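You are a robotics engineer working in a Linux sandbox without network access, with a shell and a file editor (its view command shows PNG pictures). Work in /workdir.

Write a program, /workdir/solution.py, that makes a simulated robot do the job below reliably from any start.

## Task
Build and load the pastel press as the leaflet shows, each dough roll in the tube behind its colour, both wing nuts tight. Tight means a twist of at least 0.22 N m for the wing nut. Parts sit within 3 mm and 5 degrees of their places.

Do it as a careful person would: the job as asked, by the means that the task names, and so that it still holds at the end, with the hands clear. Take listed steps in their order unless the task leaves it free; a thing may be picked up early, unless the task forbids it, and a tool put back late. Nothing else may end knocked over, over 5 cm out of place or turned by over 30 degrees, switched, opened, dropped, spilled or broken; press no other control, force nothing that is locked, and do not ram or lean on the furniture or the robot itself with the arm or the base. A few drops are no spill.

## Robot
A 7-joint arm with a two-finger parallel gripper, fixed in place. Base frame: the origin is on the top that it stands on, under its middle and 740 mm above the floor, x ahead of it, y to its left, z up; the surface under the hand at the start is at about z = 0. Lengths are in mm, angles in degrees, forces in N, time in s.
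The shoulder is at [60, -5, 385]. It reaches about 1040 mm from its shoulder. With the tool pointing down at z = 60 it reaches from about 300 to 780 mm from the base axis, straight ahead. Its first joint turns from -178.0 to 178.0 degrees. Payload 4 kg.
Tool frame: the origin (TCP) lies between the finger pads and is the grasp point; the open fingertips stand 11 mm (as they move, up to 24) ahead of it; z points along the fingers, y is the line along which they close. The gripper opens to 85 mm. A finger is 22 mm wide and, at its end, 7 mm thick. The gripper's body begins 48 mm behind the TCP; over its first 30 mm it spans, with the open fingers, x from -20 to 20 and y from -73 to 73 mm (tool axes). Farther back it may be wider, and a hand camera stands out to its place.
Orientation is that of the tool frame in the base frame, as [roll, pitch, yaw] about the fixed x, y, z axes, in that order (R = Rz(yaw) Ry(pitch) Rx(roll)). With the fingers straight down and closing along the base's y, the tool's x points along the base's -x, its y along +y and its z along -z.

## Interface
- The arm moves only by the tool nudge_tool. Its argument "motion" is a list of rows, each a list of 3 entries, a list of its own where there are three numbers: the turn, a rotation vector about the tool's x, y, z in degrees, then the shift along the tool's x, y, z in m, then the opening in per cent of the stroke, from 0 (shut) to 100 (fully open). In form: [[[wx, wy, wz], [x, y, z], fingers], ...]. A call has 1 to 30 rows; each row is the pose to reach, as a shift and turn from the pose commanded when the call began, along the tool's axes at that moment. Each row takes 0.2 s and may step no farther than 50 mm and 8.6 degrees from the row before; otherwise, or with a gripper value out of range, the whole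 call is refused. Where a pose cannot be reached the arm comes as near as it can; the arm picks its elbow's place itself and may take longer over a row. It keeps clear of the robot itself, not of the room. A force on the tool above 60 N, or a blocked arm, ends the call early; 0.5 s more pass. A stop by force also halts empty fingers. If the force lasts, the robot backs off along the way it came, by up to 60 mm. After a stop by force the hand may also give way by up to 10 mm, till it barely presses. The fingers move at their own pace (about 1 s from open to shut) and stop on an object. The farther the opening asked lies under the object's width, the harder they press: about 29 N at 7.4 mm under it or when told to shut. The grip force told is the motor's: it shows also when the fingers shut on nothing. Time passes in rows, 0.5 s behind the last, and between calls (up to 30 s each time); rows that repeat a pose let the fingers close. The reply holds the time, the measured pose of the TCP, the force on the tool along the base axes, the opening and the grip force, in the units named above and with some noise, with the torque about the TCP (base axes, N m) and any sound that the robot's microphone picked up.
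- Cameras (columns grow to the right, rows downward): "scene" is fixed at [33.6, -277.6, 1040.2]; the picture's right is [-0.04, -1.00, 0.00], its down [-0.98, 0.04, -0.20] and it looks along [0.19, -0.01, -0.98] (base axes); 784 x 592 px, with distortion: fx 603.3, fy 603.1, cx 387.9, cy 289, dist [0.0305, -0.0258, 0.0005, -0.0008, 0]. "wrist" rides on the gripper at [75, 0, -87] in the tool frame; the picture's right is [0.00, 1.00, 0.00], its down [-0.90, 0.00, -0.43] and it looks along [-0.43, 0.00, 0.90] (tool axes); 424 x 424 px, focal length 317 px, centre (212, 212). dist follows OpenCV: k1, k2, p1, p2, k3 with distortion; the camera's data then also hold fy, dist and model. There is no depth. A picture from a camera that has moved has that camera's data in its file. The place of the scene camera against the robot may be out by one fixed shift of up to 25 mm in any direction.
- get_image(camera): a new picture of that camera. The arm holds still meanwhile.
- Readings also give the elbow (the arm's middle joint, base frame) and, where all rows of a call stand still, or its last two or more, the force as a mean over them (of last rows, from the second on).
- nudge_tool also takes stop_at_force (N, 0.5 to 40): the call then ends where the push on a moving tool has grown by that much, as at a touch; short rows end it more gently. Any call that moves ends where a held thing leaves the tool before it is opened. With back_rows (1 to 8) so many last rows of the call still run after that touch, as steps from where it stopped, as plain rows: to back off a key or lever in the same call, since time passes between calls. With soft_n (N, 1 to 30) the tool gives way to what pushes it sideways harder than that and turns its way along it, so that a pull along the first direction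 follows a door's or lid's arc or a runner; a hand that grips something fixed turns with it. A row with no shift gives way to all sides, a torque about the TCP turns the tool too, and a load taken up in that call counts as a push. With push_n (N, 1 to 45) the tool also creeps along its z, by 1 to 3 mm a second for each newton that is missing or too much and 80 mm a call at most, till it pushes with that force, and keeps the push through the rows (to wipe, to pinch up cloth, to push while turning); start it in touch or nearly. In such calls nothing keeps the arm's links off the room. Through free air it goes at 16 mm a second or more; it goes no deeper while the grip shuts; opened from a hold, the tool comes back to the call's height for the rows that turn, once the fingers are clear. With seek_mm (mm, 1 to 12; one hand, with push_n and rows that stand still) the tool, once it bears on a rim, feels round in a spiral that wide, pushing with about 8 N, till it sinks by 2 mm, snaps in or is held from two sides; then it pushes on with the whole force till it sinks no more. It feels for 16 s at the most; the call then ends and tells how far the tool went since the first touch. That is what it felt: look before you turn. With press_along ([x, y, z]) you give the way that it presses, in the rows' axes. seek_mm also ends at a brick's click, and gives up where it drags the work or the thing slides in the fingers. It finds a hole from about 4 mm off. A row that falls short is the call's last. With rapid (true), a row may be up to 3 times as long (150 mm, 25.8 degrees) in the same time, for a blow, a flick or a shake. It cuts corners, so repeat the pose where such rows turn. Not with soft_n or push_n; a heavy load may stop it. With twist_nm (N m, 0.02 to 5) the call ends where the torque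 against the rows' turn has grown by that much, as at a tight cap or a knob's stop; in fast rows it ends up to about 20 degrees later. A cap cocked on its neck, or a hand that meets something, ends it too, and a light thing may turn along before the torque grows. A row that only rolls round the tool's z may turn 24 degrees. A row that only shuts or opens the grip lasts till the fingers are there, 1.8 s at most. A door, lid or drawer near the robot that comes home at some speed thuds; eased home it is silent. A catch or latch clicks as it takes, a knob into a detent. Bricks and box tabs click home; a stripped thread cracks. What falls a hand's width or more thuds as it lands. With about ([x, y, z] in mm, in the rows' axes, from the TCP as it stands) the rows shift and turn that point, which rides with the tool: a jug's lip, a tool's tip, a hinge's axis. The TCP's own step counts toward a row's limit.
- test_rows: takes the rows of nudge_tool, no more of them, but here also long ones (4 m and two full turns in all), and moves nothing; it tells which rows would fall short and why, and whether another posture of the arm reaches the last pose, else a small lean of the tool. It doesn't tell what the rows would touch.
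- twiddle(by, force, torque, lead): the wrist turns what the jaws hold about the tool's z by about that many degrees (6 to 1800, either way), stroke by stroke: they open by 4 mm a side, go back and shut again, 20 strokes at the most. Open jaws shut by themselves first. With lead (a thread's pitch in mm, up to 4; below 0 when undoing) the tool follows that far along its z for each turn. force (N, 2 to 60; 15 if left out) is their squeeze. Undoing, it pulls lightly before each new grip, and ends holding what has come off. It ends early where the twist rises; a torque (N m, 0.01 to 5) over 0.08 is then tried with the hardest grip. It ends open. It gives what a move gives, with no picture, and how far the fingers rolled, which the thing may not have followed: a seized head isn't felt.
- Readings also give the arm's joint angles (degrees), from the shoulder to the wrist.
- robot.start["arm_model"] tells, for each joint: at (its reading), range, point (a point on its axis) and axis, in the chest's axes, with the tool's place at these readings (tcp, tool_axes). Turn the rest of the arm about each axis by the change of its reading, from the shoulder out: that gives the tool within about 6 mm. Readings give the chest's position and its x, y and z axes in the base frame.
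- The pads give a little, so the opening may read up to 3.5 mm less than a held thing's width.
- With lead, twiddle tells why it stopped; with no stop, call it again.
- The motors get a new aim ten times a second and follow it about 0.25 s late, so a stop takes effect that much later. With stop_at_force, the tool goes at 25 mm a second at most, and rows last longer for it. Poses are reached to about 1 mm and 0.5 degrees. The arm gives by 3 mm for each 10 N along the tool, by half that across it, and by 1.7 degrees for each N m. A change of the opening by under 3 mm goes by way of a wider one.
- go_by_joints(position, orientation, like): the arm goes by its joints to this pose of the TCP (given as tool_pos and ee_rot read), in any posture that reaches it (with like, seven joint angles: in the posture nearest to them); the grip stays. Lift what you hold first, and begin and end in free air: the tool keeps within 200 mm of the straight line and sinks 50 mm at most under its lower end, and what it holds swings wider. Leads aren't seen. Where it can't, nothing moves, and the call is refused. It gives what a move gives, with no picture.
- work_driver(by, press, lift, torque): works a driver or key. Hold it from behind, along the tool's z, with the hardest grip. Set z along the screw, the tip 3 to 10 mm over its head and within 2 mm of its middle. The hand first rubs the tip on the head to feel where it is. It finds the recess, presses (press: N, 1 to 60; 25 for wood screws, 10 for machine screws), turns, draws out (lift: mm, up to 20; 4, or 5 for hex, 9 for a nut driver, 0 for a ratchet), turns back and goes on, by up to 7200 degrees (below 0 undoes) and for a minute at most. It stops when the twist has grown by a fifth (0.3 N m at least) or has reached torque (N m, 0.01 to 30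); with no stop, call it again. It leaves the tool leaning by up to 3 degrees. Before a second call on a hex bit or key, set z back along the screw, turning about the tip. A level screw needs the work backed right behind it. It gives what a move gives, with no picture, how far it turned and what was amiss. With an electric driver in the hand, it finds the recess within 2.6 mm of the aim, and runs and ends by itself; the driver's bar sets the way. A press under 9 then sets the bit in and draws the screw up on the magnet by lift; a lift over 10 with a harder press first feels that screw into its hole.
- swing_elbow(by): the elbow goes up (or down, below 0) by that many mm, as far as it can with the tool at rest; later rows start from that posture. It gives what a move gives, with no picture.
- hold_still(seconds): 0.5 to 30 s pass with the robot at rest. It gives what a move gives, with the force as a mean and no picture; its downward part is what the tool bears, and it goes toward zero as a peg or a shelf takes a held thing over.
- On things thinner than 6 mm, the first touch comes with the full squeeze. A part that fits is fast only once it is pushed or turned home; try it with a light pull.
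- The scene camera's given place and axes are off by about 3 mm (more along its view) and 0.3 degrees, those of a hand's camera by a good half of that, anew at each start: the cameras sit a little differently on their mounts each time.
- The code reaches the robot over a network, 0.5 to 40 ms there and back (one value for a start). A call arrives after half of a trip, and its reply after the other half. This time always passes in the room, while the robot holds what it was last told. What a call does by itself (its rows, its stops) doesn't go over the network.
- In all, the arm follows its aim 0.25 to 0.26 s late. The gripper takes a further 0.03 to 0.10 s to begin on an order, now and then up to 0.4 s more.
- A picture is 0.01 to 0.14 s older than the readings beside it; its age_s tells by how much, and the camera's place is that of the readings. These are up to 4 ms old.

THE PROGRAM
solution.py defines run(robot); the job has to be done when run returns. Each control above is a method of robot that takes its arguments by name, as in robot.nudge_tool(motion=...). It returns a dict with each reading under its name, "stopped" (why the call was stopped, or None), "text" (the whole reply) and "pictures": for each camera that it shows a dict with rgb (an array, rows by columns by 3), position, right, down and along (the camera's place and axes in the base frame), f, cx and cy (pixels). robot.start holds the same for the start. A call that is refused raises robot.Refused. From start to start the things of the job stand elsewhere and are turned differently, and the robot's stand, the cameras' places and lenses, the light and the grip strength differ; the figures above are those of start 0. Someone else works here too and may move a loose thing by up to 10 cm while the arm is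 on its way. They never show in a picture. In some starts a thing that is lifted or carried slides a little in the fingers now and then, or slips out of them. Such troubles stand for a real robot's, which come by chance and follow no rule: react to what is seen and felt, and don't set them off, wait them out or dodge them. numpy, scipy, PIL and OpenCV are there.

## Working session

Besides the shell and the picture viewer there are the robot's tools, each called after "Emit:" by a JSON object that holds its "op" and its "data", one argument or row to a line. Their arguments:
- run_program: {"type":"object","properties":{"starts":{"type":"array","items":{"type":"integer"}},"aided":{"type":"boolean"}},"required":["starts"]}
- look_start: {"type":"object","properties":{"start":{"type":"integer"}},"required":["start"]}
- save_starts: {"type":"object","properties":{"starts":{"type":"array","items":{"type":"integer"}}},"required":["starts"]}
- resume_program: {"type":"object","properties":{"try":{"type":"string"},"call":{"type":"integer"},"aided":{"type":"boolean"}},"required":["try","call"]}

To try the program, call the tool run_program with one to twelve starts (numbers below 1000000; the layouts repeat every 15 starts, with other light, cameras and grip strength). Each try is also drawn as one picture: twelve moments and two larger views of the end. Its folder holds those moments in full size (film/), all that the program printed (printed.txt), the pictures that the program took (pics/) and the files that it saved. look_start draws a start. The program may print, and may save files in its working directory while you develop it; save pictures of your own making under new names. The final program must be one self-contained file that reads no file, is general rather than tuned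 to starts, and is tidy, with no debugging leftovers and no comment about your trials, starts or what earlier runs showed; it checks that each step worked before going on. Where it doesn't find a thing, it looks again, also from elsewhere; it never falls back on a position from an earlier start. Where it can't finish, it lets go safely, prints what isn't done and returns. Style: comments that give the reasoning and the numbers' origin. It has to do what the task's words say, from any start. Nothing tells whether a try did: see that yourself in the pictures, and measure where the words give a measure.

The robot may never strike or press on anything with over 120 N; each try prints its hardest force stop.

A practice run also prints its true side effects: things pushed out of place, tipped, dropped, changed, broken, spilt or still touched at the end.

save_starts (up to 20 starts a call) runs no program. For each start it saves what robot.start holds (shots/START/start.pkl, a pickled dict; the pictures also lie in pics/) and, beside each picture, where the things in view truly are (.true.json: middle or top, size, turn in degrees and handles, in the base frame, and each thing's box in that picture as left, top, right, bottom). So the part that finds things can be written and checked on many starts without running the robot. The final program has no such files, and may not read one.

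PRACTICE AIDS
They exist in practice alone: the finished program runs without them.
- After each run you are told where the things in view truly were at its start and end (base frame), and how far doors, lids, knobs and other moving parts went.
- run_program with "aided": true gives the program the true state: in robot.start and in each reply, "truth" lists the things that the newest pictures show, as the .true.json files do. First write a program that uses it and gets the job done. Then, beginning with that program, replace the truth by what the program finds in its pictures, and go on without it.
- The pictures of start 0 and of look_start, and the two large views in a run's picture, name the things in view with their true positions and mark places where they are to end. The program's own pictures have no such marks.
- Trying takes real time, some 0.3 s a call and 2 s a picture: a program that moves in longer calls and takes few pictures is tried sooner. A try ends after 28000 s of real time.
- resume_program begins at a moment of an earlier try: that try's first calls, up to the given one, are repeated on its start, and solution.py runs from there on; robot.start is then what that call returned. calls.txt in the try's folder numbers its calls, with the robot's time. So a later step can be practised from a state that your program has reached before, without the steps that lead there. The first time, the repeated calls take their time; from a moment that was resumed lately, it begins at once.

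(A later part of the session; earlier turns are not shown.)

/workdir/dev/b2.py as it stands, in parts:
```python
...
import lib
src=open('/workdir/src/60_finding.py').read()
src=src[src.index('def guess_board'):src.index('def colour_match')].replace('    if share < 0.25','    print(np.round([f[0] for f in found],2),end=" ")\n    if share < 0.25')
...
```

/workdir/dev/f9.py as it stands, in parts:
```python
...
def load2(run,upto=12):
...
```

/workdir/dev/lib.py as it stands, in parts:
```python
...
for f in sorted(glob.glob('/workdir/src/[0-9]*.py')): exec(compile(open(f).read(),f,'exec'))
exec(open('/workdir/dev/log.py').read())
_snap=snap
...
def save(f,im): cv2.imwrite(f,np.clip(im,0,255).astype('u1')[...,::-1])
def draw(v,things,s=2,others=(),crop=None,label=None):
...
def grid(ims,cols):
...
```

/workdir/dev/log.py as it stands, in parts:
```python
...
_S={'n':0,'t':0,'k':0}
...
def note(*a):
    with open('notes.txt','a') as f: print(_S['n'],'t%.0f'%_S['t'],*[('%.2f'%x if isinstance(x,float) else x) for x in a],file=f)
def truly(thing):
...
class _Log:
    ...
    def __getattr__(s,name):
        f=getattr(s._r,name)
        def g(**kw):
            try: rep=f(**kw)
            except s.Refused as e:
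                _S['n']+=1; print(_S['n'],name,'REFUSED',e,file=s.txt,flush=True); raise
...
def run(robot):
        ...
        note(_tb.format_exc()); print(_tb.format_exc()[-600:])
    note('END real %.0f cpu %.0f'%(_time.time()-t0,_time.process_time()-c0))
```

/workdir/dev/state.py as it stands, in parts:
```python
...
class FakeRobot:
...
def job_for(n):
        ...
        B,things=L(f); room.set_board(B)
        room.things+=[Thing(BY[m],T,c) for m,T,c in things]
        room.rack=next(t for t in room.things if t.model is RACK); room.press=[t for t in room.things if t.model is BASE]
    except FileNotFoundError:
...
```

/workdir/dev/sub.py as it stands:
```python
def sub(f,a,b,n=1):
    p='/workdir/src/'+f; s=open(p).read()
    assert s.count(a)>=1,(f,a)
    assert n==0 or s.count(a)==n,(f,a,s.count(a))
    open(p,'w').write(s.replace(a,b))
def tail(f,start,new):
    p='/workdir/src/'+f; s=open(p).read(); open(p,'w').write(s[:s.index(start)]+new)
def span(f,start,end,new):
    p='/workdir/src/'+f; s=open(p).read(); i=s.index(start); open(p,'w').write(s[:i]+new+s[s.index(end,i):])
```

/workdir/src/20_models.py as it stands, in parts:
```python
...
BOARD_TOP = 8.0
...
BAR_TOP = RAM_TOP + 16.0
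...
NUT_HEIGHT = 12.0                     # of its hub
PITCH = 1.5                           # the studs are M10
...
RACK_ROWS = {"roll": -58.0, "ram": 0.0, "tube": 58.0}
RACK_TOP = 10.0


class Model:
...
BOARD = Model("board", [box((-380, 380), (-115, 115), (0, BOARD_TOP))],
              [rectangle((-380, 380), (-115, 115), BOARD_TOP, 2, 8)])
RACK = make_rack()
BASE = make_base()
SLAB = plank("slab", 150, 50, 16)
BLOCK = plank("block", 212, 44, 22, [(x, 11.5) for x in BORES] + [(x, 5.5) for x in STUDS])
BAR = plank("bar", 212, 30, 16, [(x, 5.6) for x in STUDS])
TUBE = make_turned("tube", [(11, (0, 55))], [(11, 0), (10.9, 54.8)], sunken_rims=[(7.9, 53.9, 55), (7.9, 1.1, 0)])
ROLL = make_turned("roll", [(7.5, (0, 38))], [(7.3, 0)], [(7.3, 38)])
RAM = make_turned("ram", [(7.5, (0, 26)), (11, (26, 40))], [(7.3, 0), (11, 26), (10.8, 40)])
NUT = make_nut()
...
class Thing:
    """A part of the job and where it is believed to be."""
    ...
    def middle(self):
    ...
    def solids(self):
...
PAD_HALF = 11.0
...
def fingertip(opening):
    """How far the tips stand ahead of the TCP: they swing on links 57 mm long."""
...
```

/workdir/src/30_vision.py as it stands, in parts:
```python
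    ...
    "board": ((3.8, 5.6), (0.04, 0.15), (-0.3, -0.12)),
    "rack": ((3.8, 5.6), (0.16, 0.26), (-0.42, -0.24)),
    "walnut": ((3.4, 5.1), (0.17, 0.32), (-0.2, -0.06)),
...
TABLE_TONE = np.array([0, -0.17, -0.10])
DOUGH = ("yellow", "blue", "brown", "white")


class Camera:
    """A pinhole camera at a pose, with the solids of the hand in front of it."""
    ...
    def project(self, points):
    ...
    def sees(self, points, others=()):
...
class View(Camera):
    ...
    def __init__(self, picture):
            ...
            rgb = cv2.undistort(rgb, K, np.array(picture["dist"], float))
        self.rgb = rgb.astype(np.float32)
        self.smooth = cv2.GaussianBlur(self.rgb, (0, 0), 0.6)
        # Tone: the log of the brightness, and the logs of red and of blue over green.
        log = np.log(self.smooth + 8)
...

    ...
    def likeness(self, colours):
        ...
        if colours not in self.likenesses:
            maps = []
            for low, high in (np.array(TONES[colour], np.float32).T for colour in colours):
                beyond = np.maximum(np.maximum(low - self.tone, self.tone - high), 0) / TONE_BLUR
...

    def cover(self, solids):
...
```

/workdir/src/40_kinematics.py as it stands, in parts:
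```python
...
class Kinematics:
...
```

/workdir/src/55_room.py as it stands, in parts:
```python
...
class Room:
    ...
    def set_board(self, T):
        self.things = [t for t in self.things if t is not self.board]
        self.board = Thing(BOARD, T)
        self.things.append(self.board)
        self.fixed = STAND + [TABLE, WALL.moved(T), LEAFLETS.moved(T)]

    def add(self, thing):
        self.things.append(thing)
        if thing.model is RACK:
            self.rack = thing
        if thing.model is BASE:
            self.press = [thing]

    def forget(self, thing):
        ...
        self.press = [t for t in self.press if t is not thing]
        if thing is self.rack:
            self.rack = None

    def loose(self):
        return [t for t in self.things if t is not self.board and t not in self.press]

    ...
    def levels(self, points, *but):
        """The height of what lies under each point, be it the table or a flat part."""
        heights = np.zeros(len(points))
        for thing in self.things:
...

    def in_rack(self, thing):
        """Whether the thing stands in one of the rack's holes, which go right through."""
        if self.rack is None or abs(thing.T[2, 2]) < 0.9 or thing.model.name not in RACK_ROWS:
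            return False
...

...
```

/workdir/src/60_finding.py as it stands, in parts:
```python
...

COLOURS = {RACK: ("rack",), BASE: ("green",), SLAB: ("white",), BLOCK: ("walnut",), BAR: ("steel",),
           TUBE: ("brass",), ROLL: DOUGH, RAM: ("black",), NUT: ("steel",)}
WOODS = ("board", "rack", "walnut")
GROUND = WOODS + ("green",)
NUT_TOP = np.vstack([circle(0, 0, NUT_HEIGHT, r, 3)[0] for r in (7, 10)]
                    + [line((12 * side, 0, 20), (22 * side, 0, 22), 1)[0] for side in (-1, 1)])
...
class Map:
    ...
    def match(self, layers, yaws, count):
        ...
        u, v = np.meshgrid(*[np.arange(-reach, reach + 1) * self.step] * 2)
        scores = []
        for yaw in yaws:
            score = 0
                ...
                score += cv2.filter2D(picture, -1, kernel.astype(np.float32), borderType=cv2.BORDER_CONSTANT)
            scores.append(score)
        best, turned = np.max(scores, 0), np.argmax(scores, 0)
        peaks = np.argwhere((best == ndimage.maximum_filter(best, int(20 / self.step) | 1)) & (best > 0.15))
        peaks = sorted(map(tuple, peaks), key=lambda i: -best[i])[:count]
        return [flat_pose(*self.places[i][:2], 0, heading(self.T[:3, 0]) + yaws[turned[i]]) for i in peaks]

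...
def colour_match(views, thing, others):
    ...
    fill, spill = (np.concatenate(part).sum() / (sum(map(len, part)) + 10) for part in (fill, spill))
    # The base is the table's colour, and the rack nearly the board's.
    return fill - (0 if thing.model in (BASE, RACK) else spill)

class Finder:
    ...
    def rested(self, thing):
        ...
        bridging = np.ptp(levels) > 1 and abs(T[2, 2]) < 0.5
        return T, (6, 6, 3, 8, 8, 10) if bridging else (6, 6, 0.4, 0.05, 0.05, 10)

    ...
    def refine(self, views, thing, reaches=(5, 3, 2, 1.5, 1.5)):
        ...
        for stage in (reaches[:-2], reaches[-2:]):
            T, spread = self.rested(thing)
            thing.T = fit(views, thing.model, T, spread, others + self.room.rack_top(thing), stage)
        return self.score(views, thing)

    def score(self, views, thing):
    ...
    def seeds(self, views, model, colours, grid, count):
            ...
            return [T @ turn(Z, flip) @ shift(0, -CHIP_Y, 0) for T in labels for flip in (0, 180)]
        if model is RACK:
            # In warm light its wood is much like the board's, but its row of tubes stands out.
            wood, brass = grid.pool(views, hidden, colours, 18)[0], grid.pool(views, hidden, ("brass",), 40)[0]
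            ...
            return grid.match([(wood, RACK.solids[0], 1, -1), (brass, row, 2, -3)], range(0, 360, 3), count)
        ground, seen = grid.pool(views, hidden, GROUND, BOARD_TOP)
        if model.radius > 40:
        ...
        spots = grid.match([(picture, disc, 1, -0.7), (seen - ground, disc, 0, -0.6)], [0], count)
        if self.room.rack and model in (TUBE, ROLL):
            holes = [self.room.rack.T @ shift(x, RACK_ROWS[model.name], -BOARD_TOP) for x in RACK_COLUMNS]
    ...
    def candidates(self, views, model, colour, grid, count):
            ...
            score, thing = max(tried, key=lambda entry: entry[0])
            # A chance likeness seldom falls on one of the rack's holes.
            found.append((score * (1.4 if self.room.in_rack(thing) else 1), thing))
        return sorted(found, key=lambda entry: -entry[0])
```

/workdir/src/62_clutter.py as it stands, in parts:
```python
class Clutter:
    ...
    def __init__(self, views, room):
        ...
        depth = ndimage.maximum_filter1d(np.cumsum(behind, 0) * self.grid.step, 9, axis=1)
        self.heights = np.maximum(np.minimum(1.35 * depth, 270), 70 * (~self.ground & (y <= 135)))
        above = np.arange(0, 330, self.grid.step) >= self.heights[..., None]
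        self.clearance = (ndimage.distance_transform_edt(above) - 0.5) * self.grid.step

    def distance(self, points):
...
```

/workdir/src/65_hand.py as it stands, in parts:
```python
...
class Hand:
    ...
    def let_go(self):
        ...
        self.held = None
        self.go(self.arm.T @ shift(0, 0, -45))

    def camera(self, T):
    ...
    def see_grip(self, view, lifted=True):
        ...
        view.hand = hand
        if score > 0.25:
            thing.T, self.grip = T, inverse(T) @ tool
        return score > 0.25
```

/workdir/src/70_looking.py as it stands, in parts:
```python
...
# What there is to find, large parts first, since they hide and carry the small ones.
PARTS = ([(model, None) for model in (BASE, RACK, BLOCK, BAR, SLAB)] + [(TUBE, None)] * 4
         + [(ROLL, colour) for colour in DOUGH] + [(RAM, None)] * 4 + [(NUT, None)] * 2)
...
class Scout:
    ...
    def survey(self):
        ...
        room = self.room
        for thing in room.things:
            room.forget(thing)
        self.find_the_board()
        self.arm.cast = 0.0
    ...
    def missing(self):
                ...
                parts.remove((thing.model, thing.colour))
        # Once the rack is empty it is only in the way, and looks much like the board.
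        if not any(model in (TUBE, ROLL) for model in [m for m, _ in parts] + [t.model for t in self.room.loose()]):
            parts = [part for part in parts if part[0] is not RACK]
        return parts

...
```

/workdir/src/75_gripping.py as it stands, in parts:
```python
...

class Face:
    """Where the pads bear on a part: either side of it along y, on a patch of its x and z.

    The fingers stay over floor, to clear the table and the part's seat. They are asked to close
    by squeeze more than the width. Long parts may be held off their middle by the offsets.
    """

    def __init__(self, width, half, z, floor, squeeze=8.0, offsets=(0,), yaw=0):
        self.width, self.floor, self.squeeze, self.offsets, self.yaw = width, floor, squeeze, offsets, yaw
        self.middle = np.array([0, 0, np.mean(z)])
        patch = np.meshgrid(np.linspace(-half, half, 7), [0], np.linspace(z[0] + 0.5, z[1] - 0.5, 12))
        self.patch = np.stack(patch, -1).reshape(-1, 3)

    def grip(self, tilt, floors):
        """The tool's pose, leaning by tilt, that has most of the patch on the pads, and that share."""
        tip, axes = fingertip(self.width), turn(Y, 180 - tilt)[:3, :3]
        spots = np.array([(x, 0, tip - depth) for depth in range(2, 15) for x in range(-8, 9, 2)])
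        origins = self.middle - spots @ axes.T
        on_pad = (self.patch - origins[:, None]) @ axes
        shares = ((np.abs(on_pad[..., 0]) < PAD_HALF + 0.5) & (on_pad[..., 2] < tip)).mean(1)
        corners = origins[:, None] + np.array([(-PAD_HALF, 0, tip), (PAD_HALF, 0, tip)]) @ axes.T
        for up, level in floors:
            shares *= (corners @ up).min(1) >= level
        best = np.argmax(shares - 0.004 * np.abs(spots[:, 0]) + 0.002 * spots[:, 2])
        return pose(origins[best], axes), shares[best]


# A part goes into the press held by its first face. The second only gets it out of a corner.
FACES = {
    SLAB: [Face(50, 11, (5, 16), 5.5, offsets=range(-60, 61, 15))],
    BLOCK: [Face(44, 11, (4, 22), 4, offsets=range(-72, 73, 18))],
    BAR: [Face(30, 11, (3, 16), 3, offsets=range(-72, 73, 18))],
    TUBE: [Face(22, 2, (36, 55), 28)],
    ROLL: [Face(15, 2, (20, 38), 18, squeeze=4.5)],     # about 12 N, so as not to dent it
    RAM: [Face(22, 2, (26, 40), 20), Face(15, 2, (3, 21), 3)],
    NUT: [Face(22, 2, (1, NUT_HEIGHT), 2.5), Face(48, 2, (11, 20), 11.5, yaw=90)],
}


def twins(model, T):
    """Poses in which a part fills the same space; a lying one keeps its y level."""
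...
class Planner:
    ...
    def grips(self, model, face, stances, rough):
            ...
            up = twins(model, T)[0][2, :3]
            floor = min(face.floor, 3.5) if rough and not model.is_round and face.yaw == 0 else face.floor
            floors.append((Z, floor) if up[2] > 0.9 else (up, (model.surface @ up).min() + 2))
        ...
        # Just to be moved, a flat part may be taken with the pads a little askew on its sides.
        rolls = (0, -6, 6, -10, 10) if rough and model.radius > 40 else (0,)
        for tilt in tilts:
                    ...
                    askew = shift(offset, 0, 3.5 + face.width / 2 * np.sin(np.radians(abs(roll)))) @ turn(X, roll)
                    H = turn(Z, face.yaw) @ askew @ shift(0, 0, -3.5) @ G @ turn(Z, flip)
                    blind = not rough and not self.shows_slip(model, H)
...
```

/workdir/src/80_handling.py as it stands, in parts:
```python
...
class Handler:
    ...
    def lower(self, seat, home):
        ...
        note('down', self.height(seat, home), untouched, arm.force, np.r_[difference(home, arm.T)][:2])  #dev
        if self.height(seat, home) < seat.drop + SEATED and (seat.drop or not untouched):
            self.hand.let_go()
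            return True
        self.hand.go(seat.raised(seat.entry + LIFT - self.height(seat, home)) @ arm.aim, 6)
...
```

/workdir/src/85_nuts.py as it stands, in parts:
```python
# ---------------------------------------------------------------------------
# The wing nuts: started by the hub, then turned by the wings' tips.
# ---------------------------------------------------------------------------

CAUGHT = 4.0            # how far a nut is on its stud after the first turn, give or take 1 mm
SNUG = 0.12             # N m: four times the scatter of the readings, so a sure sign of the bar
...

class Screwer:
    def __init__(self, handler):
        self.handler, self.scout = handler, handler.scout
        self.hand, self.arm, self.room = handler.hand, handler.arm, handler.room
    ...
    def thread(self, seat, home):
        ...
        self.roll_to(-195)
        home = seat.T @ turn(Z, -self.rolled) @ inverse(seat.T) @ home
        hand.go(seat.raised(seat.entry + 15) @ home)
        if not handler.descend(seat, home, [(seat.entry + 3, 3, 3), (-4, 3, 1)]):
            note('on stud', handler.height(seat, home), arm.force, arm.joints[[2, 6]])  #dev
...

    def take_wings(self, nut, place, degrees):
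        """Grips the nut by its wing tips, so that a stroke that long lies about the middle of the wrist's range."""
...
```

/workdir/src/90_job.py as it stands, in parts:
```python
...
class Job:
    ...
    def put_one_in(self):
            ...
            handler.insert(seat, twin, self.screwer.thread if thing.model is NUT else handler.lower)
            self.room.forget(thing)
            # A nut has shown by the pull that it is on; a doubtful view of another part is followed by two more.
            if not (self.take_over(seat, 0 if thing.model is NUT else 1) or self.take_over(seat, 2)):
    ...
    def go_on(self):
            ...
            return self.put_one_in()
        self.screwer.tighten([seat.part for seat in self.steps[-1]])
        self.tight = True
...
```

```bash
cd /workdir && python3 - <<'E'
import sys; sys.path.insert(0,'dev')
from sub import *
# memory
sub('30_vision.py','''        self.rgb = rgb.astype(np.float32)
        self.smooth = cv2.GaussianBlur(self.rgb, (0, 0), 0.6)
''','''        self.rgb = rgb  #dev
        self.smooth = cv2.GaussianBlur(rgb.astype(np.float32), (0, 0), 0.6)
''')
sub('30_vision.py','''            maps = []
            for low''','''            # Only the ground's is needed all the time; keeping them all would fill the memory.
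            self.likenesses, maps = {key: value for key, value in self.likenesses.items() if key == GROUND}, []
            for low''')
sub('30_vision.py','''DOUGH = ("yellow", "blue", "brown", "white")
''','''DOUGH = ("yellow", "blue", "brown", "white")
WOODS = ("board", "rack", "walnut")
GROUND = WOODS + ("green",)
''')
sub('60_finding.py','''WOODS = ("board", "rack", "walnut")
GROUND = WOODS + ("green",)
''','')
sub('60_finding.py','''        scores = []
        for yaw in yaws:''','''        best, turned = np.zeros((2,) + self.places.shape[:2])
        for yaw in yaws:''')
sub('60_finding.py','''            scores.append(score)
        best, turned = np.max(scores, 0), np.argmax(scores, 0)
''','''            best, turned = np.maximum(best, score), np.where(score > best, yaw, turned)
''')
sub('60_finding.py','+ yaws[turned[i]])','+ turned[i])')
sub('62_clutter.py','''        above = np.arange(0, 330, self.grid.step) >= self.heights[..., None]
        self.clearance = (ndimage.distance_transform_edt(above) - 0.5) * self.grid.step
''','''        # The distance to it from each cell: within each layer first, then through the layers below.
        beside = np.array([cv2.distanceTransform((heights <= z).astype(np.uint8), cv2.DIST_L2, 5).clip(0, 99)
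                           for z in range(0, 330, self.grid.step)])
        layers = [np.hypot(beside[k::-1], np.arange(k + 1.0, dtype=np.float32)[:, None, None]).min(0)
                  for k in range(len(beside))]
        self.clearance = (np.dstack(layers) - 0.5) * self.grid.step
''')
sub('62_clutter.py','self.heights = ','heights = ')
# the rack is part of the board
sub('20_models.py','''RACK_TOP = 10.0
''','''RACK_TOP = 10.0
RACK_PLACE = shift(255, -20, BOARD_TOP)    # the rack is fixed to the board
''')
sub('55_room.py','''        self.things = [t for t in self.things if t is not self.board]
        self.board = Thing(BOARD, T)
        self.things.append(self.board)
''','''        """Begins an empty room round a board at T."""
        self.board, self.rack = Thing(BOARD, T), Thing(RACK, T @ RACK_PLACE)
        self.things, self.press = [self.board, self.rack], []
''')
sub('55_room.py','''        if thing.model is RACK:
            self.rack = thing
''','')
sub('55_room.py','''        if thing is self.rack:
            self.rack = None
''','')
sub('55_room.py','if t is not self.board and t not in self.press]','if t not in (self.board, self.rack, *self.press)]')
sub('55_room.py','if self.rack is None or abs(thing.T[2, 2])','if abs(thing.T[2, 2])')
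sub('60_finding.py','''COLOURS = {RACK: ("rack",), BASE: ("green",), SLAB: ("white",), BLOCK: ("walnut",), BAR: ("steel",),
''','''COLOURS = {BASE: ("green",), SLAB: ("white",), BLOCK: ("walnut",), BAR: ("steel",),
''')
sub('60_finding.py','''    # The base is the table's colour, and the rack nearly the board's.
    return fill - (0 if thing.model in (BASE, RACK) else spill)''','''    # The base is the table's colour.
    return fill - (0 if thing.model is BASE else spill)''')
span('60_finding.py','        if model is RACK:\n','        ground, seen =','')
sub('60_finding.py','if self.room.rack and model in (TUBE, ROLL):','if model in (TUBE, ROLL):')
sub('60_finding.py','(1.4 if self.room.in_rack','(1.7 if self.room.in_rack')
sub('60_finding.py','''        return T, (6, 6, 3, 8, 8, 10) if bridging else (6, 6, 0.4, 0.05, 0.05, 10)''','''        spin = 0.01 if thing.model.is_round and abs(T[2, 2]) > 0.9 else 10     # it can't be seen then
        return T, (6, 6, 3, 8, 8, spin) if bridging else (6, 6, 0.4, 0.05, 0.05, spin)''')
sub('60_finding.py','''            T, spread = self.rested(thing)
            thing.T = fit(''','''            T, spread = self.rested(thing)
            if len(views) == 1:
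                spread = np.minimum(spread, (6, 6, 1, 0.3, 0.3, 10))    # one view tells little of height and tilt
            thing.T = fit(''')
sub('70_looking.py','(BASE, RACK, BLOCK, BAR, SLAB)','(BASE, BLOCK, BAR, SLAB)')
span('70_looking.py',"        # Once the rack is empty","        return parts",'')
sub('70_looking.py','''        for thing in room.things:
            room.forget(thing)
        self.find_the_board()''','''        self.find_the_board()''')
sub('30_vision.py','"rack": ((3.8, 5.6), (0.16, 0.26), (-0.42, -0.24)),','"rack": ((3.8, 5.6), (0.16, 0.3), (-0.42, -0.24)),')
E
grep -n "rack" src/*.py | grep -v '"""\|#' | cut -c1-170; grep -n "def calibrate(self" -A16 src/70_looking.py
```

```text
src/20_models.py:85:def make_rack():
src/20_models.py:88:    return Model("rack", [box(*body)], [rectangle(*body[:2], RACK_TOP, 2, 5)] + holes)
src/20_models.py:108:RACK = make_rack()
src/30_vision.py:10:    "rack": ((3.8, 5.6), (0.16, 0.3), (-0.42, -0.24)),
src/30_vision.py:24:WOODS = ("board", "rack", "walnut")
src/55_room.py:64:        self.board = self.rack = self.clutter = None
src/55_room.py:69:        self.board, self.rack = Thing(BOARD, T), Thing(RACK, T @ RACK_PLACE)
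src/55_room.py:70:        self.things, self.press = [self.board, self.rack], []
src/55_room.py:83:        return [t for t in self.things if t not in (self.board, self.rack, *self.press)]
src/55_room.py:108:    def in_rack(self, thing):
src/55_room.py:112:        x, y, _ = np.abs(apply(inverse(self.rack.T), thing.middle))
src/55_room.py:115:    def rack_top(self, thing):
src/55_room.py:116:        return self.rack.solids() if self.in_rack(thing) else []
src/60_finding.py:129:        return STAND + self.room.solids(thing, self.room.board, self.room.rack)
src/60_finding.py:143:        return low, np.full(len(low), BOARD_TOP) if self.room.in_rack(thing) else self.room.levels(low, thing)
src/60_finding.py:180:            thing.T = fit(views, thing.model, T, spread, others + self.room.rack_top(thing), stage)
src/60_finding.py:185:        edges = support(views, thing.model, thing.T, others + self.room.rack_top(thing))[0]
src/60_finding.py:204:            holes = [self.room.rack.T @ shift(x, RACK_ROWS[model.name], -BOARD_TOP) for x in RACK_COLUMNS]
src/60_finding.py:241:            found.append((score * (1.7 if self.room.in_rack(thing) else 1), thing))
src/65_hand.py:133:        hiding = [] if lifted else self.room.rack_top(thing)
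src/70_looking.py:166:        solids = STAND + self.room.solids(self.room.board, self.room.rack)
src/70_looking.py:223:        others = STAND + room.solids(room.board, room.rack, self.hand.held, *room.press)
src/70_looking.py:236:        others = STAND + riders + room.solids(room.board, room.rack, self.hand.held, *room.press)
178:    def calibrate(self, survey):
179-        """Fits the camera's mount to the large parts, seen with the hand turned well apart."""
180-        room = self.room
181-        views = self.around_press((-100, 0, 100))
182-        base, large = room.press[0], [t for t in room.things if t.model.radius > 40 and t is not room.board]
183-        for _ in range(2):
184-            spreads = [self.finder.rested(thing)[1] for thing in large]
185-            base.T = fit_tall(survey + views, BASE, base.T, spreads[large.index(base)], self.finder.others(base))[0]
186-            self.arm.correction = calibrate(survey + views, large + [room.board], spreads + [(3, 3, 0.01, 0.01, 0.01, 1)])
187-            note('mount', *difference(np.eye(4), self.arm.correction), 'base', desc(base.T))  #dev
188-        for thing in room.things:
189-            if thing.model.radius < 40:
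190-                self.finder.refine(self.finder.facing(survey + views, thing), thing)
191-        return views
192-
193-    def look_at(self, thing, unlike=(), leans=LEANS):
194-        points = apply(thing.T, thing.model.surface)
```

```bash
cd /workdir && python3 - <<'E'
import sys; sys.path.insert(0,'dev')
from sub import *
sub('60_finding.py','''            # A chance likeness seldom falls on one of the rack's holes.
            found.append((score * (1.7 if self.room.in_rack(thing) else 1), thing))''','''            # A chance likeness seldom falls on one of the rack's holes, but an empty one is as black as a ram.
            found.append((score * (1.7 if model is not RAM and self.room.in_rack(thing) else 1), thing))''')
# nuts
span('85_nuts.py','CAUGHT = 4.0','\n\nclass Screwer','''CAUGHT = 4.5            # how far a nut is on its stud after the first turn, as counted by the turns that are left
SNUG = 0.12             # N m: four times the scatter of the readings, so a sure sign of the bar
TIGHT = 0.38            # N m: what is asked, and five times that scatter on top
ROUND_WINGS = 58.0      # an opening at which the fingers pass the wings' tips, 48 mm apart
ROUND_HUB = 28.0        # one at which they stand clear of the hub, and their edges drive the wings
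LEAD = 46.0             # how far the wings are then ahead of the line between the pads
''')
tail('85_nuts.py','    def take_wings(','''    def take_wings(self, nut, place, behind):
        """Shuts the fingers that many degrees behind the wings' tips, with half a turn of the wrist left."""
        base = self.room.press[0]
        # The pads close along the tool's y.
        wings = heading((inverse(base.T @ place) @ nut.T)[:3, 0]) - 90
        self.arm.set_fingers(ROUND_WINGS)
        self.roll_to((wings - behind) % 180 - 180)
        self.hand.go(base.T @ place @ turn(Z, self.rolled))
        self.arm.set_fingers(ROUND_HUB)

    def is_on_tips(self):
        return self.arm.opening > 40

    def count(self, nut, place, turned):
        """Notes a turn of the hand, and so of the nut."""
        self.rolled += turned
        wings = heading((place @ turn(Z, self.rolled + 90 + (0 if self.is_on_tips() else LEAD)))[:3, 0])
        height = BAR_TOP + PITCH * (self.to_go(nut) - turned) / 360
        nut.T = self.room.press[0].T @ flat_pose(*place[:2, 3], height, wings)

    def to_go(self, nut):
        """How many degrees the nut has to turn till it meets the bar."""
        return 360 * (apply(inverse(self.room.press[0].T), nut.T[:3, 3])[2] - BAR_TOP) / PITCH

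    def run_down(self, nut, short):
        """Turns a nut in strokes till it is that many degrees short of the bar, or snug."""
        if self.to_go(nut) < short + 5:
            return
        arm, base, place = self.arm, self.room.press[0], self.come_round(nut)
        for _ in range(int(self.to_go(nut) / 170) + 2):
            # Held by the tips, the nut follows without play, so that its turns can be counted.
            self.take_wings(nut, place, 0)
            closed, was_on_tips = arm.T, self.is_on_tips()
            turned = arm.roll(min(self.to_go(nut) - short, 180), 15, twist_nm=SNUG)
            note('stroke', turned, was_on_tips, arm.opening, arm.torque[2], (arm.T - closed)[:3, 3], arm.stopped and arm.stopped[:40])  #dev
            if turned > 150 and was_on_tips and self.is_on_tips():
                # Half a turn carries the gripping tool to the stud's other side: the stud is midway.
                miss = (arm.T + closed)[:3, 3] / 2 - (base.T @ place)[:3, 3]
                self.room.move_press(pose(0.7 * miss * (1, 1, 0)) @ base.T)
            self.count(nut, place, turned)
            if self.to_go(nut) < short + 5 or arm.stopped and self.to_go(nut) < 360:
                break
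        self.leave(place)

    def pull_up(self, nut, twist):
        """Turns a nut till it takes that twist.

        Pads on the tips may slip from 0.2 N m on, so here their edges drive the wings. A stop by
        torque comes late and then pulls back, so the twist is read at rest between small steps.
        """
        arm, place = self.arm, self.come_round(nut)
        reading, small_steps = 0.0, 0
        for _ in range(80):
            if self.is_on_tips() or self.rolled > 96:
                self.take_wings(nut, place, LEAD + 25)
                turned, small_steps = 0.0, 0
            elif small_steps > 0:
                # On a seated nut a degree adds about 0.05 N m.
                turned = arm.roll(np.clip((twist - reading) / 0.05, 1, 4), 2)
            else:
                turned = arm.roll(84, 3, twist_nm=SNUG)
            self.count(nut, place, turned)
            reading = -arm.torque @ arm.T[:3, 2]
            note('fine', turned, reading, arm.opening, arm.force, self.to_go(nut), arm.stopped and arm.stopped[:40])  #dev
            if turned and reading > twist:
                break
            small_steps = 4 if turned and (arm.stopped or reading > SNUG / 2) else small_steps - 1
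        self.leave(place)
        if reading <= twist:
            raise Trouble("a wing nut doesn't get tight")
        # The count may be out by a third of a turn.
        if self.to_go(nut) > 480:
            raise Trouble("a wing nut is stuck short of the bar")

    def tighten(self, first, second):
        """Brings both nuts down on the bar, then tightens them in turn.

        The bar lies on the rams, between the studs, and tips till both nuts bear on it. So the
        first waits just over it, and neither is tightened before the other is there.
        """
        self.run_down(first, 15)
        self.run_down(second, 150)
        for nut, twist in ((second, SNUG), (first, TIGHT), (second, TIGHT), (first, TIGHT)):
            self.pull_up(nut, twist)
''')
sub('90_job.py','self.screwer.tighten([seat.part for seat in self.steps[-1]])','self.screwer.tighten(*(seat.part for seat in self.steps[-1]))')
sub('85_nuts.py',"# The wing nuts: started by the hub, then turned by the wings' tips.","# The wing nuts: started by the hub, then turned by the wings.")
# hand
sub('65_hand.py','''        self.go(self.arm.T @ shift(0, 0, -45))
''','''        # After a push the arm may end some mm off, which does no harm here.
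        if not self.arm.line(self.arm.T @ shift(0, 0, -45), 12) and self.arm.stopped:
            raise Trouble(f"the arm was {self.arm.stopped}")
''')
sub('65_hand.py','''        if score > 0.25:
            thing.T, self.grip = T, inverse(T) @ tool
        return score > 0.25''','''        # The pads hide all but a dozen points of a small part's edges.
        is_there = score > (0.25 if is_long else 0.14)
        if is_there:
            thing.T, self.grip = T, inverse(T) @ tool
        return is_there''')
# faces
span('75_gripping.py','class Face:','def twins','''class Face:
    """Where the pads bear on a part: either side of it along y, on a patch of its x and z.

    The fingers stay over floor, to clear the table and the part's seat, and off a range of z in
    which the part is wider. They are asked to close by squeeze more than the width. The patch may
    lie off the part's middle by any of the offsets.
    """

    def __init__(self, width, half, z, floor, squeeze=8.0, offsets=(0,), wider=None):
        self.width, self.floor, self.squeeze, self.offsets = width, floor, squeeze, offsets
        self.middle = np.array([0, 0, np.mean(z)])
        self.patch = self.points(half, (z[0] + 0.5, z[1] - 0.5))
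        self.shunned = self.points(PAD_HALF - 2, wider) if wider else np.zeros((0, 3))

    @staticmethod
    def points(half, z):
        return np.stack(np.meshgrid(np.linspace(-half, half, 7), [0], np.linspace(*z, 12)), -1).reshape(-1, 3)

    def grip(self, tilt, floors):
        """The tool's pose, leaning by tilt, that has most of the patch on the pads, and that share."""
        tip, axes = fingertip(self.width), turn(Y, 180 - tilt)[:3, :3]
        spots = np.array([(x, 0, tip - depth) for depth in range(2, 15) for x in range(-8, 9, 2)])
        origins = self.middle - spots @ axes.T
        patch, shunned = ((np.abs(p[..., 0]) < PAD_HALF + 0.5) & (p[..., 2] < tip)
                          for p in ((points - origins[:, None]) @ axes for points in (self.patch, self.shunned)))
        shares = patch.mean(1) * ~shunned.any(1)
        corners = origins[:, None] + np.array([(-PAD_HALF, 0, tip), (PAD_HALF, 0, tip)]) @ axes.T
        for up, level in floors:
            shares *= (corners @ up).min(1) >= level
        best = np.argmax(shares - 0.004 * np.abs(spots[:, 0]) + 0.002 * spots[:, 2])
        return pose(origins[best], axes), shares[best]


# A part goes into the press held by its first face. The second only gets it out of a corner.
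FACES = {
    SLAB: [Face(50, 11, (5, 16), 5.5, offsets=range(-60, 61, 15))],
    BLOCK: [Face(44, 11, (4, 22), 4, offsets=range(-72, 73, 18))],
    BAR: [Face(30, 11, (3, 16), 3, offsets=range(-72, 73, 18))],
    TUBE: [Face(22, 2, (36, 55), 28)],
    ROLL: [Face(15, 2, (20, 38), 18, squeeze=4.5)],     # about 12 N, so as not to dent it
    RAM: [Face(22, 2, (26, 40), 20), Face(15, 2, (3, 21), 3, wider=(23.5, 42))],
    NUT: [Face(22, 2, (1, NUT_HEIGHT), 2.5), Face(5, 4, (14, 23), 13.5, squeeze=5, offsets=(-20, 20))],
}


''')
sub('75_gripping.py','if rough and not model.is_round and face.yaw == 0 else','if rough and model.radius > 40 else')
sub('75_gripping.py','H = turn(Z, face.yaw) @ askew','H = askew')
# a part that is let go in its seat is no longer a loose one
sub('80_handling.py','''(seat.drop or not untouched):
            self.hand.let_go()''','''(seat.drop or not untouched):
            self.room.forget(thing)
            self.hand.let_go()''')
sub('85_nuts.py','''turn(Z, -self.rolled)
            hand.let_go()''','''turn(Z, -self.rolled)
            self.room.forget(hand.held)
            hand.let_go()''')
sub('90_job.py','''            self.room.forget(thing)
            # A nut has''','''            # A nut has''')
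s=open('dev/state.py').read()
s=s.replace("for m,T,c in things]\n        room.rack=next(t for t in room.things if t.model is RACK); room.press","for m,T,c in things if m!='rack']\n        room.press")
open('dev/state.py','w').write(s)
s=open('dev/log.py').read()
s=s.replace("        def g(**kw):\n","        def g(**kw):\n            if _time.time()-_S.setdefault('t0',_time.time())>5200: _S['t0']+=200; raise RuntimeError('dev time limit')\n")
s=s.replace("note('END real %.0f cpu %.0f'%(_time.time()-t0,_time.process_time()-c0))","note('END real %.0f cpu %.0f rss %d'%(_time.time()-t0,_time.process_time()-c0,__import__('resource').getrusage(0).ru_maxrss/1024))")
s=s.replace("""    with open('notes.txt','a') as f:""","""    with open('notes.txt','a') as f:""")
open('dev/log.py','w').write(s)
E
cat > dev/f11.py <<'E'
# survey of recorded runs, offline
import sys; sys.path.insert(0,'/workdir/dev')
from f9 import *
import resource
for run in sys.argv[1:]:
    t0=time.time(); st,views,truth,cast=load2(run,15); views=views[:6]
    job=Job(FakeRobot(st)); room=job.room; room.set_board(find_board(views)); log=[]
    lib.note=lambda *a: log.append(a)
    job.scout.take_stock(views,SURE); m1=[m.name for m,c in job.scout.missing()]
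    job.scout.take_stock(views,LIKELY); room.set_clutter(Clutter(views,room))
    bad=[(str(t),t.middle.round()) for t in room.loose() if t.model is not NUT and min([np.linalg.norm(t.middle-u['centre']) for u in truth if t.model.name in u['name']]+[99])>6]
    sc={}
    for a in log:
        if a[0]=='found': sc.setdefault(a[1].model.name[:4],[]).append(a[2])
    print(run,m1,[m.name for m,c in job.scout.missing()],bad,{k:float(min(v)) for k,v in sc.items()},'%.0fs'%(time.time()-t0),resource.getrusage(0).ru_maxrss//1024,flush=True)
E
dev/build.sh dev/log.py; (python3 dev/f11.py 016_start36 016_start30 016_start31 016_start33 016_start34 016_start35 > /tmp/a.txt 2>&1 &); python3 dev/f11.py 016_start37 016_start39 016_start40 016_start42 016_start43 016_start44; sleep 5; cat /tmp/a.txt
```

```text
016_start37 [] [] [] {'base': 0.79, 'bloc': 0.62, 'bar': 0.8, 'slab': 0.88, 'tube': 1.03, 'roll': 0.87, 'ram': 0.51, 'wing': 0.67} 46s 187
016_start39 [] [] [] {'base': 0.76, 'bloc': 0.71, 'bar': 0.83, 'slab': 0.78, 'tube': 1.16, 'roll': 0.87, 'ram': 0.65, 'wing': 0.64} 45s 205
016_start40 [] [] [] {'base': 0.7, 'bloc': 0.53, 'bar': 0.62, 'slab': 0.76, 'tube': 1.06, 'roll': 0.93, 'ram': 0.47, 'wing': 0.54} 49s 205
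016_start42 [] [] [] {'base': 0.7, 'bloc': 0.71, 'bar': 0.75, 'slab': 0.79, 'tube': 1.01, 'roll': 0.98, 'ram': 0.5, 'wing': 0.49} 49s 205
016_start43 [] [] [] {'base': 0.73, 'bloc': 0.7, 'bar': 0.87, 'slab': 0.86, 'tube': 0.43, 'roll': 0.79, 'ram': 0.54, 'wing': 0.63} 48s 205
016_start44 [] [] [] {'base': 0.58, 'bloc': 0.55, 'bar': 0.61, 'slab': 0.75, 'tube': 0.93, 'roll': 0.68, 'ram': 0.45, 'wing': 0.5} 50s 209
016_start36 ['wing nut'] [] [] {'base': 0.66, 'bloc': 0.65, 'bar': 0.73, 'slab': 0.79, 'tube': 0.97, 'roll': 0.82, 'ram': 0.51, 'wing': 0.39} 52s 188
016_start30 [] [] [] {'base': 0.67, 'bloc': 0.5, 'bar': 0.81, 'slab': 0.77, 'tube': 1.1, 'roll': 0.73, 'ram': 0.52, 'wing': 0.61} 48s 206
016_start31 [] [] [] {'base': 0.7, 'bloc': 0.44, 'bar': 0.79, 'slab': 0.76, 'tube': 0.96, 'roll': 0.68, 'ram': 0.51, 'wing': 0.56} 48s 206
016_start33 [] [] [] {'base': 0.62, 'bloc': 0.69, 'bar': 0.87, 'slab': 0.83, 'tube': 1.13, 'roll': 0.87, 'ram': 0.6, 'wing': 0.68} 46s 206
016_start34 [] [] [] {'base': 0.79, 'bloc': 0.83, 'bar': 0.88, 'slab': 0.8, 'tube': 1.02, 'roll': 0.68, 'ram': 0.59, 'wing': 0.7} 46s 206
016_start35 ['ram', 'ram'] [] [] {'base': 0.64, 'bloc': 0.57, 'bar': 0.81, 'slab': 0.75, 'tube': 1.07, 'roll': 0.76, 'ram': 0.3, 'wing': 0.52} 48s 206
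```

```bash
cd /workdir && cat > dev/f12.py <<'E'
import sys; sys.path.insert(0,'/workdir/dev')
from f9 import *
ims=[]
for run in sys.argv[1:]:
    st,views,truth,cast=load2(run,15); views=views[:6]
    job=Job(FakeRobot(st)); room=job.room; room.set_board(find_board(views)); f=job.scout.finder
    job.scout.take_stock(views,LIKELY)
    for t in room.loose():
        vs=f.facing(views,t); o=f.others(t); e=support(vs,t.model,t.T,o+room.rack_top(t)); c=colour_match(vs,t,o)
        if e[0]*np.sqrt(max(c,0))<0.5:
            tones=[np.median(v.tone[cv2.erode(v.cover(t.solids()),np.ones((3,3)))>0],0) for v in vs]
            print(run[-2:],t,t.middle.round(),'edge %.2f n %d col %.2f'%(*e,c),*tones,flush=True)
            for v in vs[:2]: ims.append(draw(v,[t],4,crop=60,label=run[-2:]+str(t)))
save('v/a%s.png'%sys.argv[1][-2:],grid(ims,6))
E
(python3 dev/f12.py 016_start35 016_start31 > /tmp/a.txt 2>&1 &); python3 dev/f12.py 016_start36 016_start44; sleep 5; cat /tmp/a.txt
```

```text
36 yellow roll [633. 182.  27.] edge 0.61 n 47 col 0.62 [ 4.61  0.35 -0.95] [ 3.89  0.41 -0.96] [ 4.7   0.33 -0.93]
36 wing nut [480. 321.  21.] edge 0.66 n 393 col 0.34 [ 4.42  0.07 -0.08] [ 4.52  0.07 -0.07] [ 4.48  0.15 -0.21] [ 4.63  0.09 -0.09]
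44 yellow roll [ 541. -281.   27.] edge 0.43 n 56 col 0.87 [ 4.73  0.26 -0.85] [ 4.84  0.25 -0.83]
44 blue roll [ 469. -207.   27.] edge 0.60 n 170 col 0.68 [ 4.39 -0.12  0.72] [ 4.39 -0.08  0.63] [ 4.53 -0.11  0.67] [ 4.61 -0.16  0.74]
44 white roll [ 507. -243.   27.] edge 0.58 n 91 col 0.53 [ 5.06  0.02 -0.04] [ 4.5   0.12 -0.15] [ 4.63  0.08 -0.1 ] [ 5.3   0.   -0.02]
44 ram [610. -64.  18.] edge 0.55 n 259 col 0.67 [ 4.13 -0.02  0.02] [ 4.27 -0.03  0.01] [ 3.72  0.03 -0.1 ]
35 yellow roll [ 578. -314.   27.] edge 0.52 n 60 col 0.88 [ 5.02  0.26 -0.83] [ 5.16  0.21 -0.79]
35 white roll [ 541. -277.   27.] edge 0.65 n 107 col 0.47 [ 5.4   0.02 -0.04] [ 4.89  0.12 -0.15] [ 4.86  0.11 -0.14] [ 5.54  0.   -0.01]
35 ram [ 528. -441.   20.] edge 0.84 n 64 col 0.17 [ 4.7  -0.02  0.01]
35 ram [ 566. -397.   20.] edge 0.82 n 65 col 0.13 [ 4.74 -0.    0.01]
31 block [255. 117.  16.] edge 0.58 n 921 col 0.56 [ 4.65  0.27 -0.22] [ 4.75  0.2  -0.16] [ 4.43  0.24 -0.19]
31 yellow roll [ 578. -320.   27.] edge 0.45 n 46 col 0.79 [ 5.14  0.23 -0.79] [ 5.    0.25 -0.82]
31 white roll [ 543. -280.   27.] edge 0.64 n 100 col 0.52 [ 5.46  0.01 -0.02] [ 4.7   0.12 -0.15] [ 4.94  0.09 -0.12] [ 5.48  0.01 -0.04]
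```

View /workdir/v/a35.png

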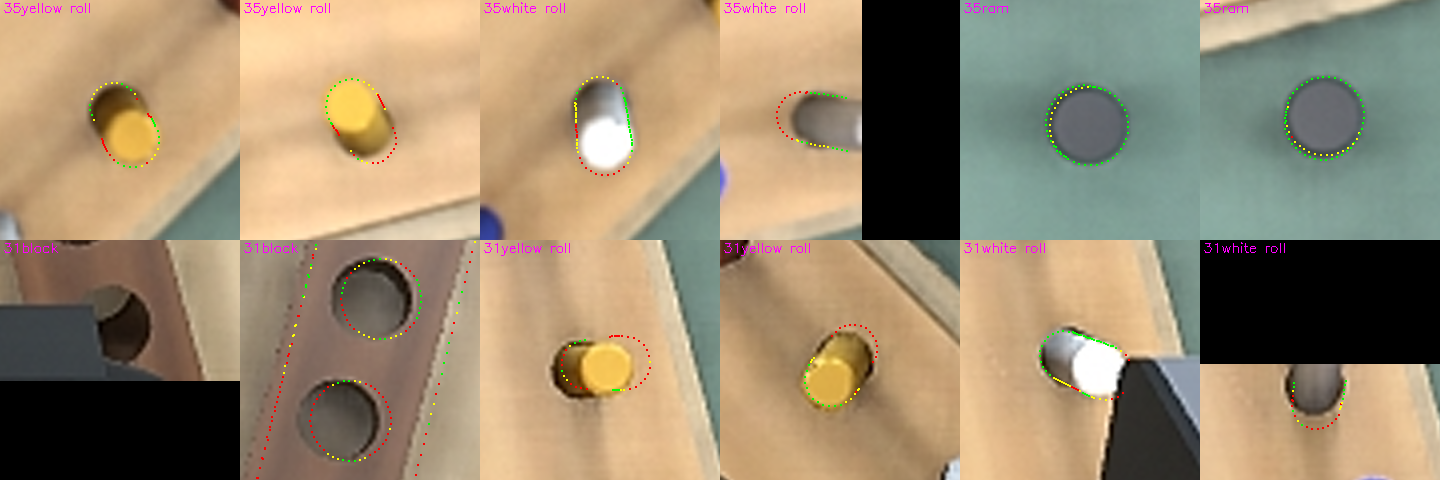

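```bash
cd /workdir && cat > dev/f13.py <<'E'
import sys; sys.path.insert(0,'/workdir/dev')
from f9 import *
rows=[]
for d in sorted(glob.glob('runs/00[89]_*')+glob.glob('runs/01[56]_*')):
    st,views,truth,cast=load2('/workdir/'+d,15); views=views[:6]
    tb=np.median(np.concatenate([v.tone[...,0][v.likeness(('green',))>0.8] for v in views]))
    r={}
    for t in truth:
        k=[n for n in ('ram','slab','bar','block') if n in t['name']]
        if not k or t['tilt']>20: continue
        k=k[0]; top=np.array(t['centre'],float)+(0,0,{'ram':20,'slab':8,'bar':8,'block':11}[k])
        for v in views:
            if v.sees(top[None],STAND)[0]: r.setdefault(k,[]).append(v.sample(v.project(top[None]),v.tone)[0])
    rows.append((tb,d[5:],r))
for tb,d,r in sorted(rows,key=lambda x:x[0])[::2]+sorted(rows,key=lambda x:x[0])[-1:]:
    print(d,'%.2f'%tb,' '.join('%s %.2f..%.2f'%(k,min(x[0] for x in r[k]),max(x[0] for x in r[k])) for k in ('ram','slab','bar','block') if k in r))
A=np.array([(tb,*x) for tb,d,r in rows for x in r.get('ram',[])])
print(np.percentile(A[:,1],[1,10,50,90,99]),np.percentile(A[:,1]-A[:,0],[1,10,50,90,99]),np.percentile(A[:,2],[1,10,90,99]),np.percentile(A[:,3],[1,10,90,99]))
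E
python3 dev/f13.py
```

```text
016_start36 4.43 ram 3.89..4.26 slab 5.12..5.14 bar 5.06..5.27 block 4.36..4.39
016_start40 4.48 ram 3.88..4.15 slab 5.08..5.19 bar 5.03..5.35 block 4.33..4.37
009_start24 4.50 ram 3.91..4.32 slab 5.02..5.14 bar 5.00..5.32 block 4.26..4.52
015_start2 4.54 ram 4.05..4.21 slab 5.18..5.18 bar 5.11..5.11 block 4.52..4.52
009_start25 4.58 ram 4.07..4.38 slab 5.35..5.35 bar 5.04..5.49 block 4.53..4.53
016_start39 4.60 ram 4.16..4.34 slab 5.23..5.23 bar 5.22..5.34 block 4.56..4.56
009_start29 4.62 ram 4.07..4.37 slab 5.23..5.23 bar 5.41..5.41 block 4.26..4.26
016_start34 4.65 ram 4.16..4.43 slab 5.25..5.26 bar 5.27..5.27 block 4.53..4.64
015_start6 4.66 ram 4.18..4.52 slab 5.40..5.42 bar 4.88..5.54 block 4.53..4.53
008_start16 4.67 ram 4.25..4.45 slab 5.39..5.47 bar 5.27..5.46 block 4.51..4.71
009_start23 4.69 ram 4.21..4.64 slab 5.38..5.46 bar 5.37..5.51 block 4.66..4.76
016_start43 4.69 ram 4.28..4.50 slab 5.32..5.43 bar 5.56..5.56 block 4.43..4.83
009_start21 4.72 ram 4.16..4.62 slab 5.33..5.40 bar 5.29..5.51 block 4.58..4.58
009_start20 4.75 ram 4.19..4.58 slab 5.37..5.49 bar 5.56..5.56 block 4.85..4.85
015_start4 4.77 ram 4.19..4.57 slab 5.37..5.37 bar 5.44..5.44 block 4.80..4.80
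015_start13 4.78 ram 4.27..4.42 slab 5.43..5.43 bar 5.43..5.43 block 4.76..4.76
016_start33 4.81 ram 4.34..4.62 slab 5.45..5.57 bar 5.25..5.57 block 4.68..4.74
016_start31 4.84 ram 4.41..4.88 slab 5.40..5.51 bar 5.57..5.57 block 4.60..4.83
009_start27 4.85 ram 4.38..4.57 slab 5.43..5.43 bar 5.33..5.54 block 4.82..4.82
016_start35 4.90 ram 4.51..4.75 slab 5.51..5.57 bar 5.48..5.57 block 4.81..4.92
016_start35 4.90 ram 4.51..4.75 slab 5.51..5.57 bar 5.48..5.57 block 4.81..4.92
[3.93 4.11 4.33 4.55 4.72] [-0.59 -0.51 -0.36 -0.2  -0.07] [-0.09 -0.05 -0.    0.01] [-0.01  0.01  0.06  0.09]
```

```bash
cd /workdir && ls && wc -l src/*.py solution.py && ls dev runs && cat dev/build.sh
```

```text
__pycache__
dev
old
pics
runs
shots
solution.py
src
src_015
start0
v
   166 src/10_geometry.py
   189 src/20_models.py
   278 src/30_vision.py
    89 src/40_kinematics.py
   115 src/50_arm.py
   207 src/55_room.py
   242 src/60_finding.py
    40 src/62_clutter.py
   149 src/65_hand.py
   300 src/70_looking.py
   275 src/75_gripping.py
   173 src/80_handling.py
    91 src/82_sliding.py
   176 src/85_nuts.py
   166 src/90_job.py
  2747 solution.py
  5403 total
dev:
b1.py
b2.py
b3.py
b4.py
base.py
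build.sh
c1.py
cache
cam.py
col.py
col2.py
exp1.py
exp2.py
f1.py
f10.py
f11.py
f12.py
f13.py
f1all.sh
f2.py
f3.py
f4.py
f5.py
f6.py
f7.py
f8.py
f9.py
g1.py
g2.py
h1.py
j1.py
lib.py
log.py
mont.py
n.sh
p1.py
p2.py
p2all.sh
p3.py
p4.py
rect.py
replay.py
s1.py
s2.py
shape.py
sheet.py
state.py
sub.py
sv.py
t1.py
t2.py
t3.py
xnut.py
z1.py

runs:
002_start5
003_start0
004_start2
005_start5
006_start2
007_start2
008_start15
008_start16
008_start18
009_start17
009_start19
009_start20
009_start21
009_start22
009_start23
009_start24
009_start25
009_start26
009_start27
009_start28
009_start29
010_start2
011_start8
012_start8
013_start2
013_start4
013_start8
013_start9
014_start4
015_start1
015_start10
015_start11
015_start13
015_start2
015_start3
015_start4
015_start5
015_start6
015_start7
015_start8
015_start9
016_start30
016_start31
016_start33
016_start34
016_start35
016_start36
016_start37
016_start39
016_start40
016_start42
016_start43
016_start44
#!/bin/bash
# build.sh [extra dev files]: solution.py from src; without extras it is the final file, free of the dev lines
cd /workdir
if [ $# -gt 0 ]; then cat src/[0-9]*.py "$@" > solution.py; else cat src/[0-9]*.py | grep -v '  #dev$' > solution.py; fi
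python3 - <<'P'
import re
s=open('/workdir/solution.py').read()
open('/workdir/solution.py','w').write(re.sub(r'\n{4,}','\n\n\n',s).rstrip('\n')+'\n')
P
python3 -m py_compile solution.py
```

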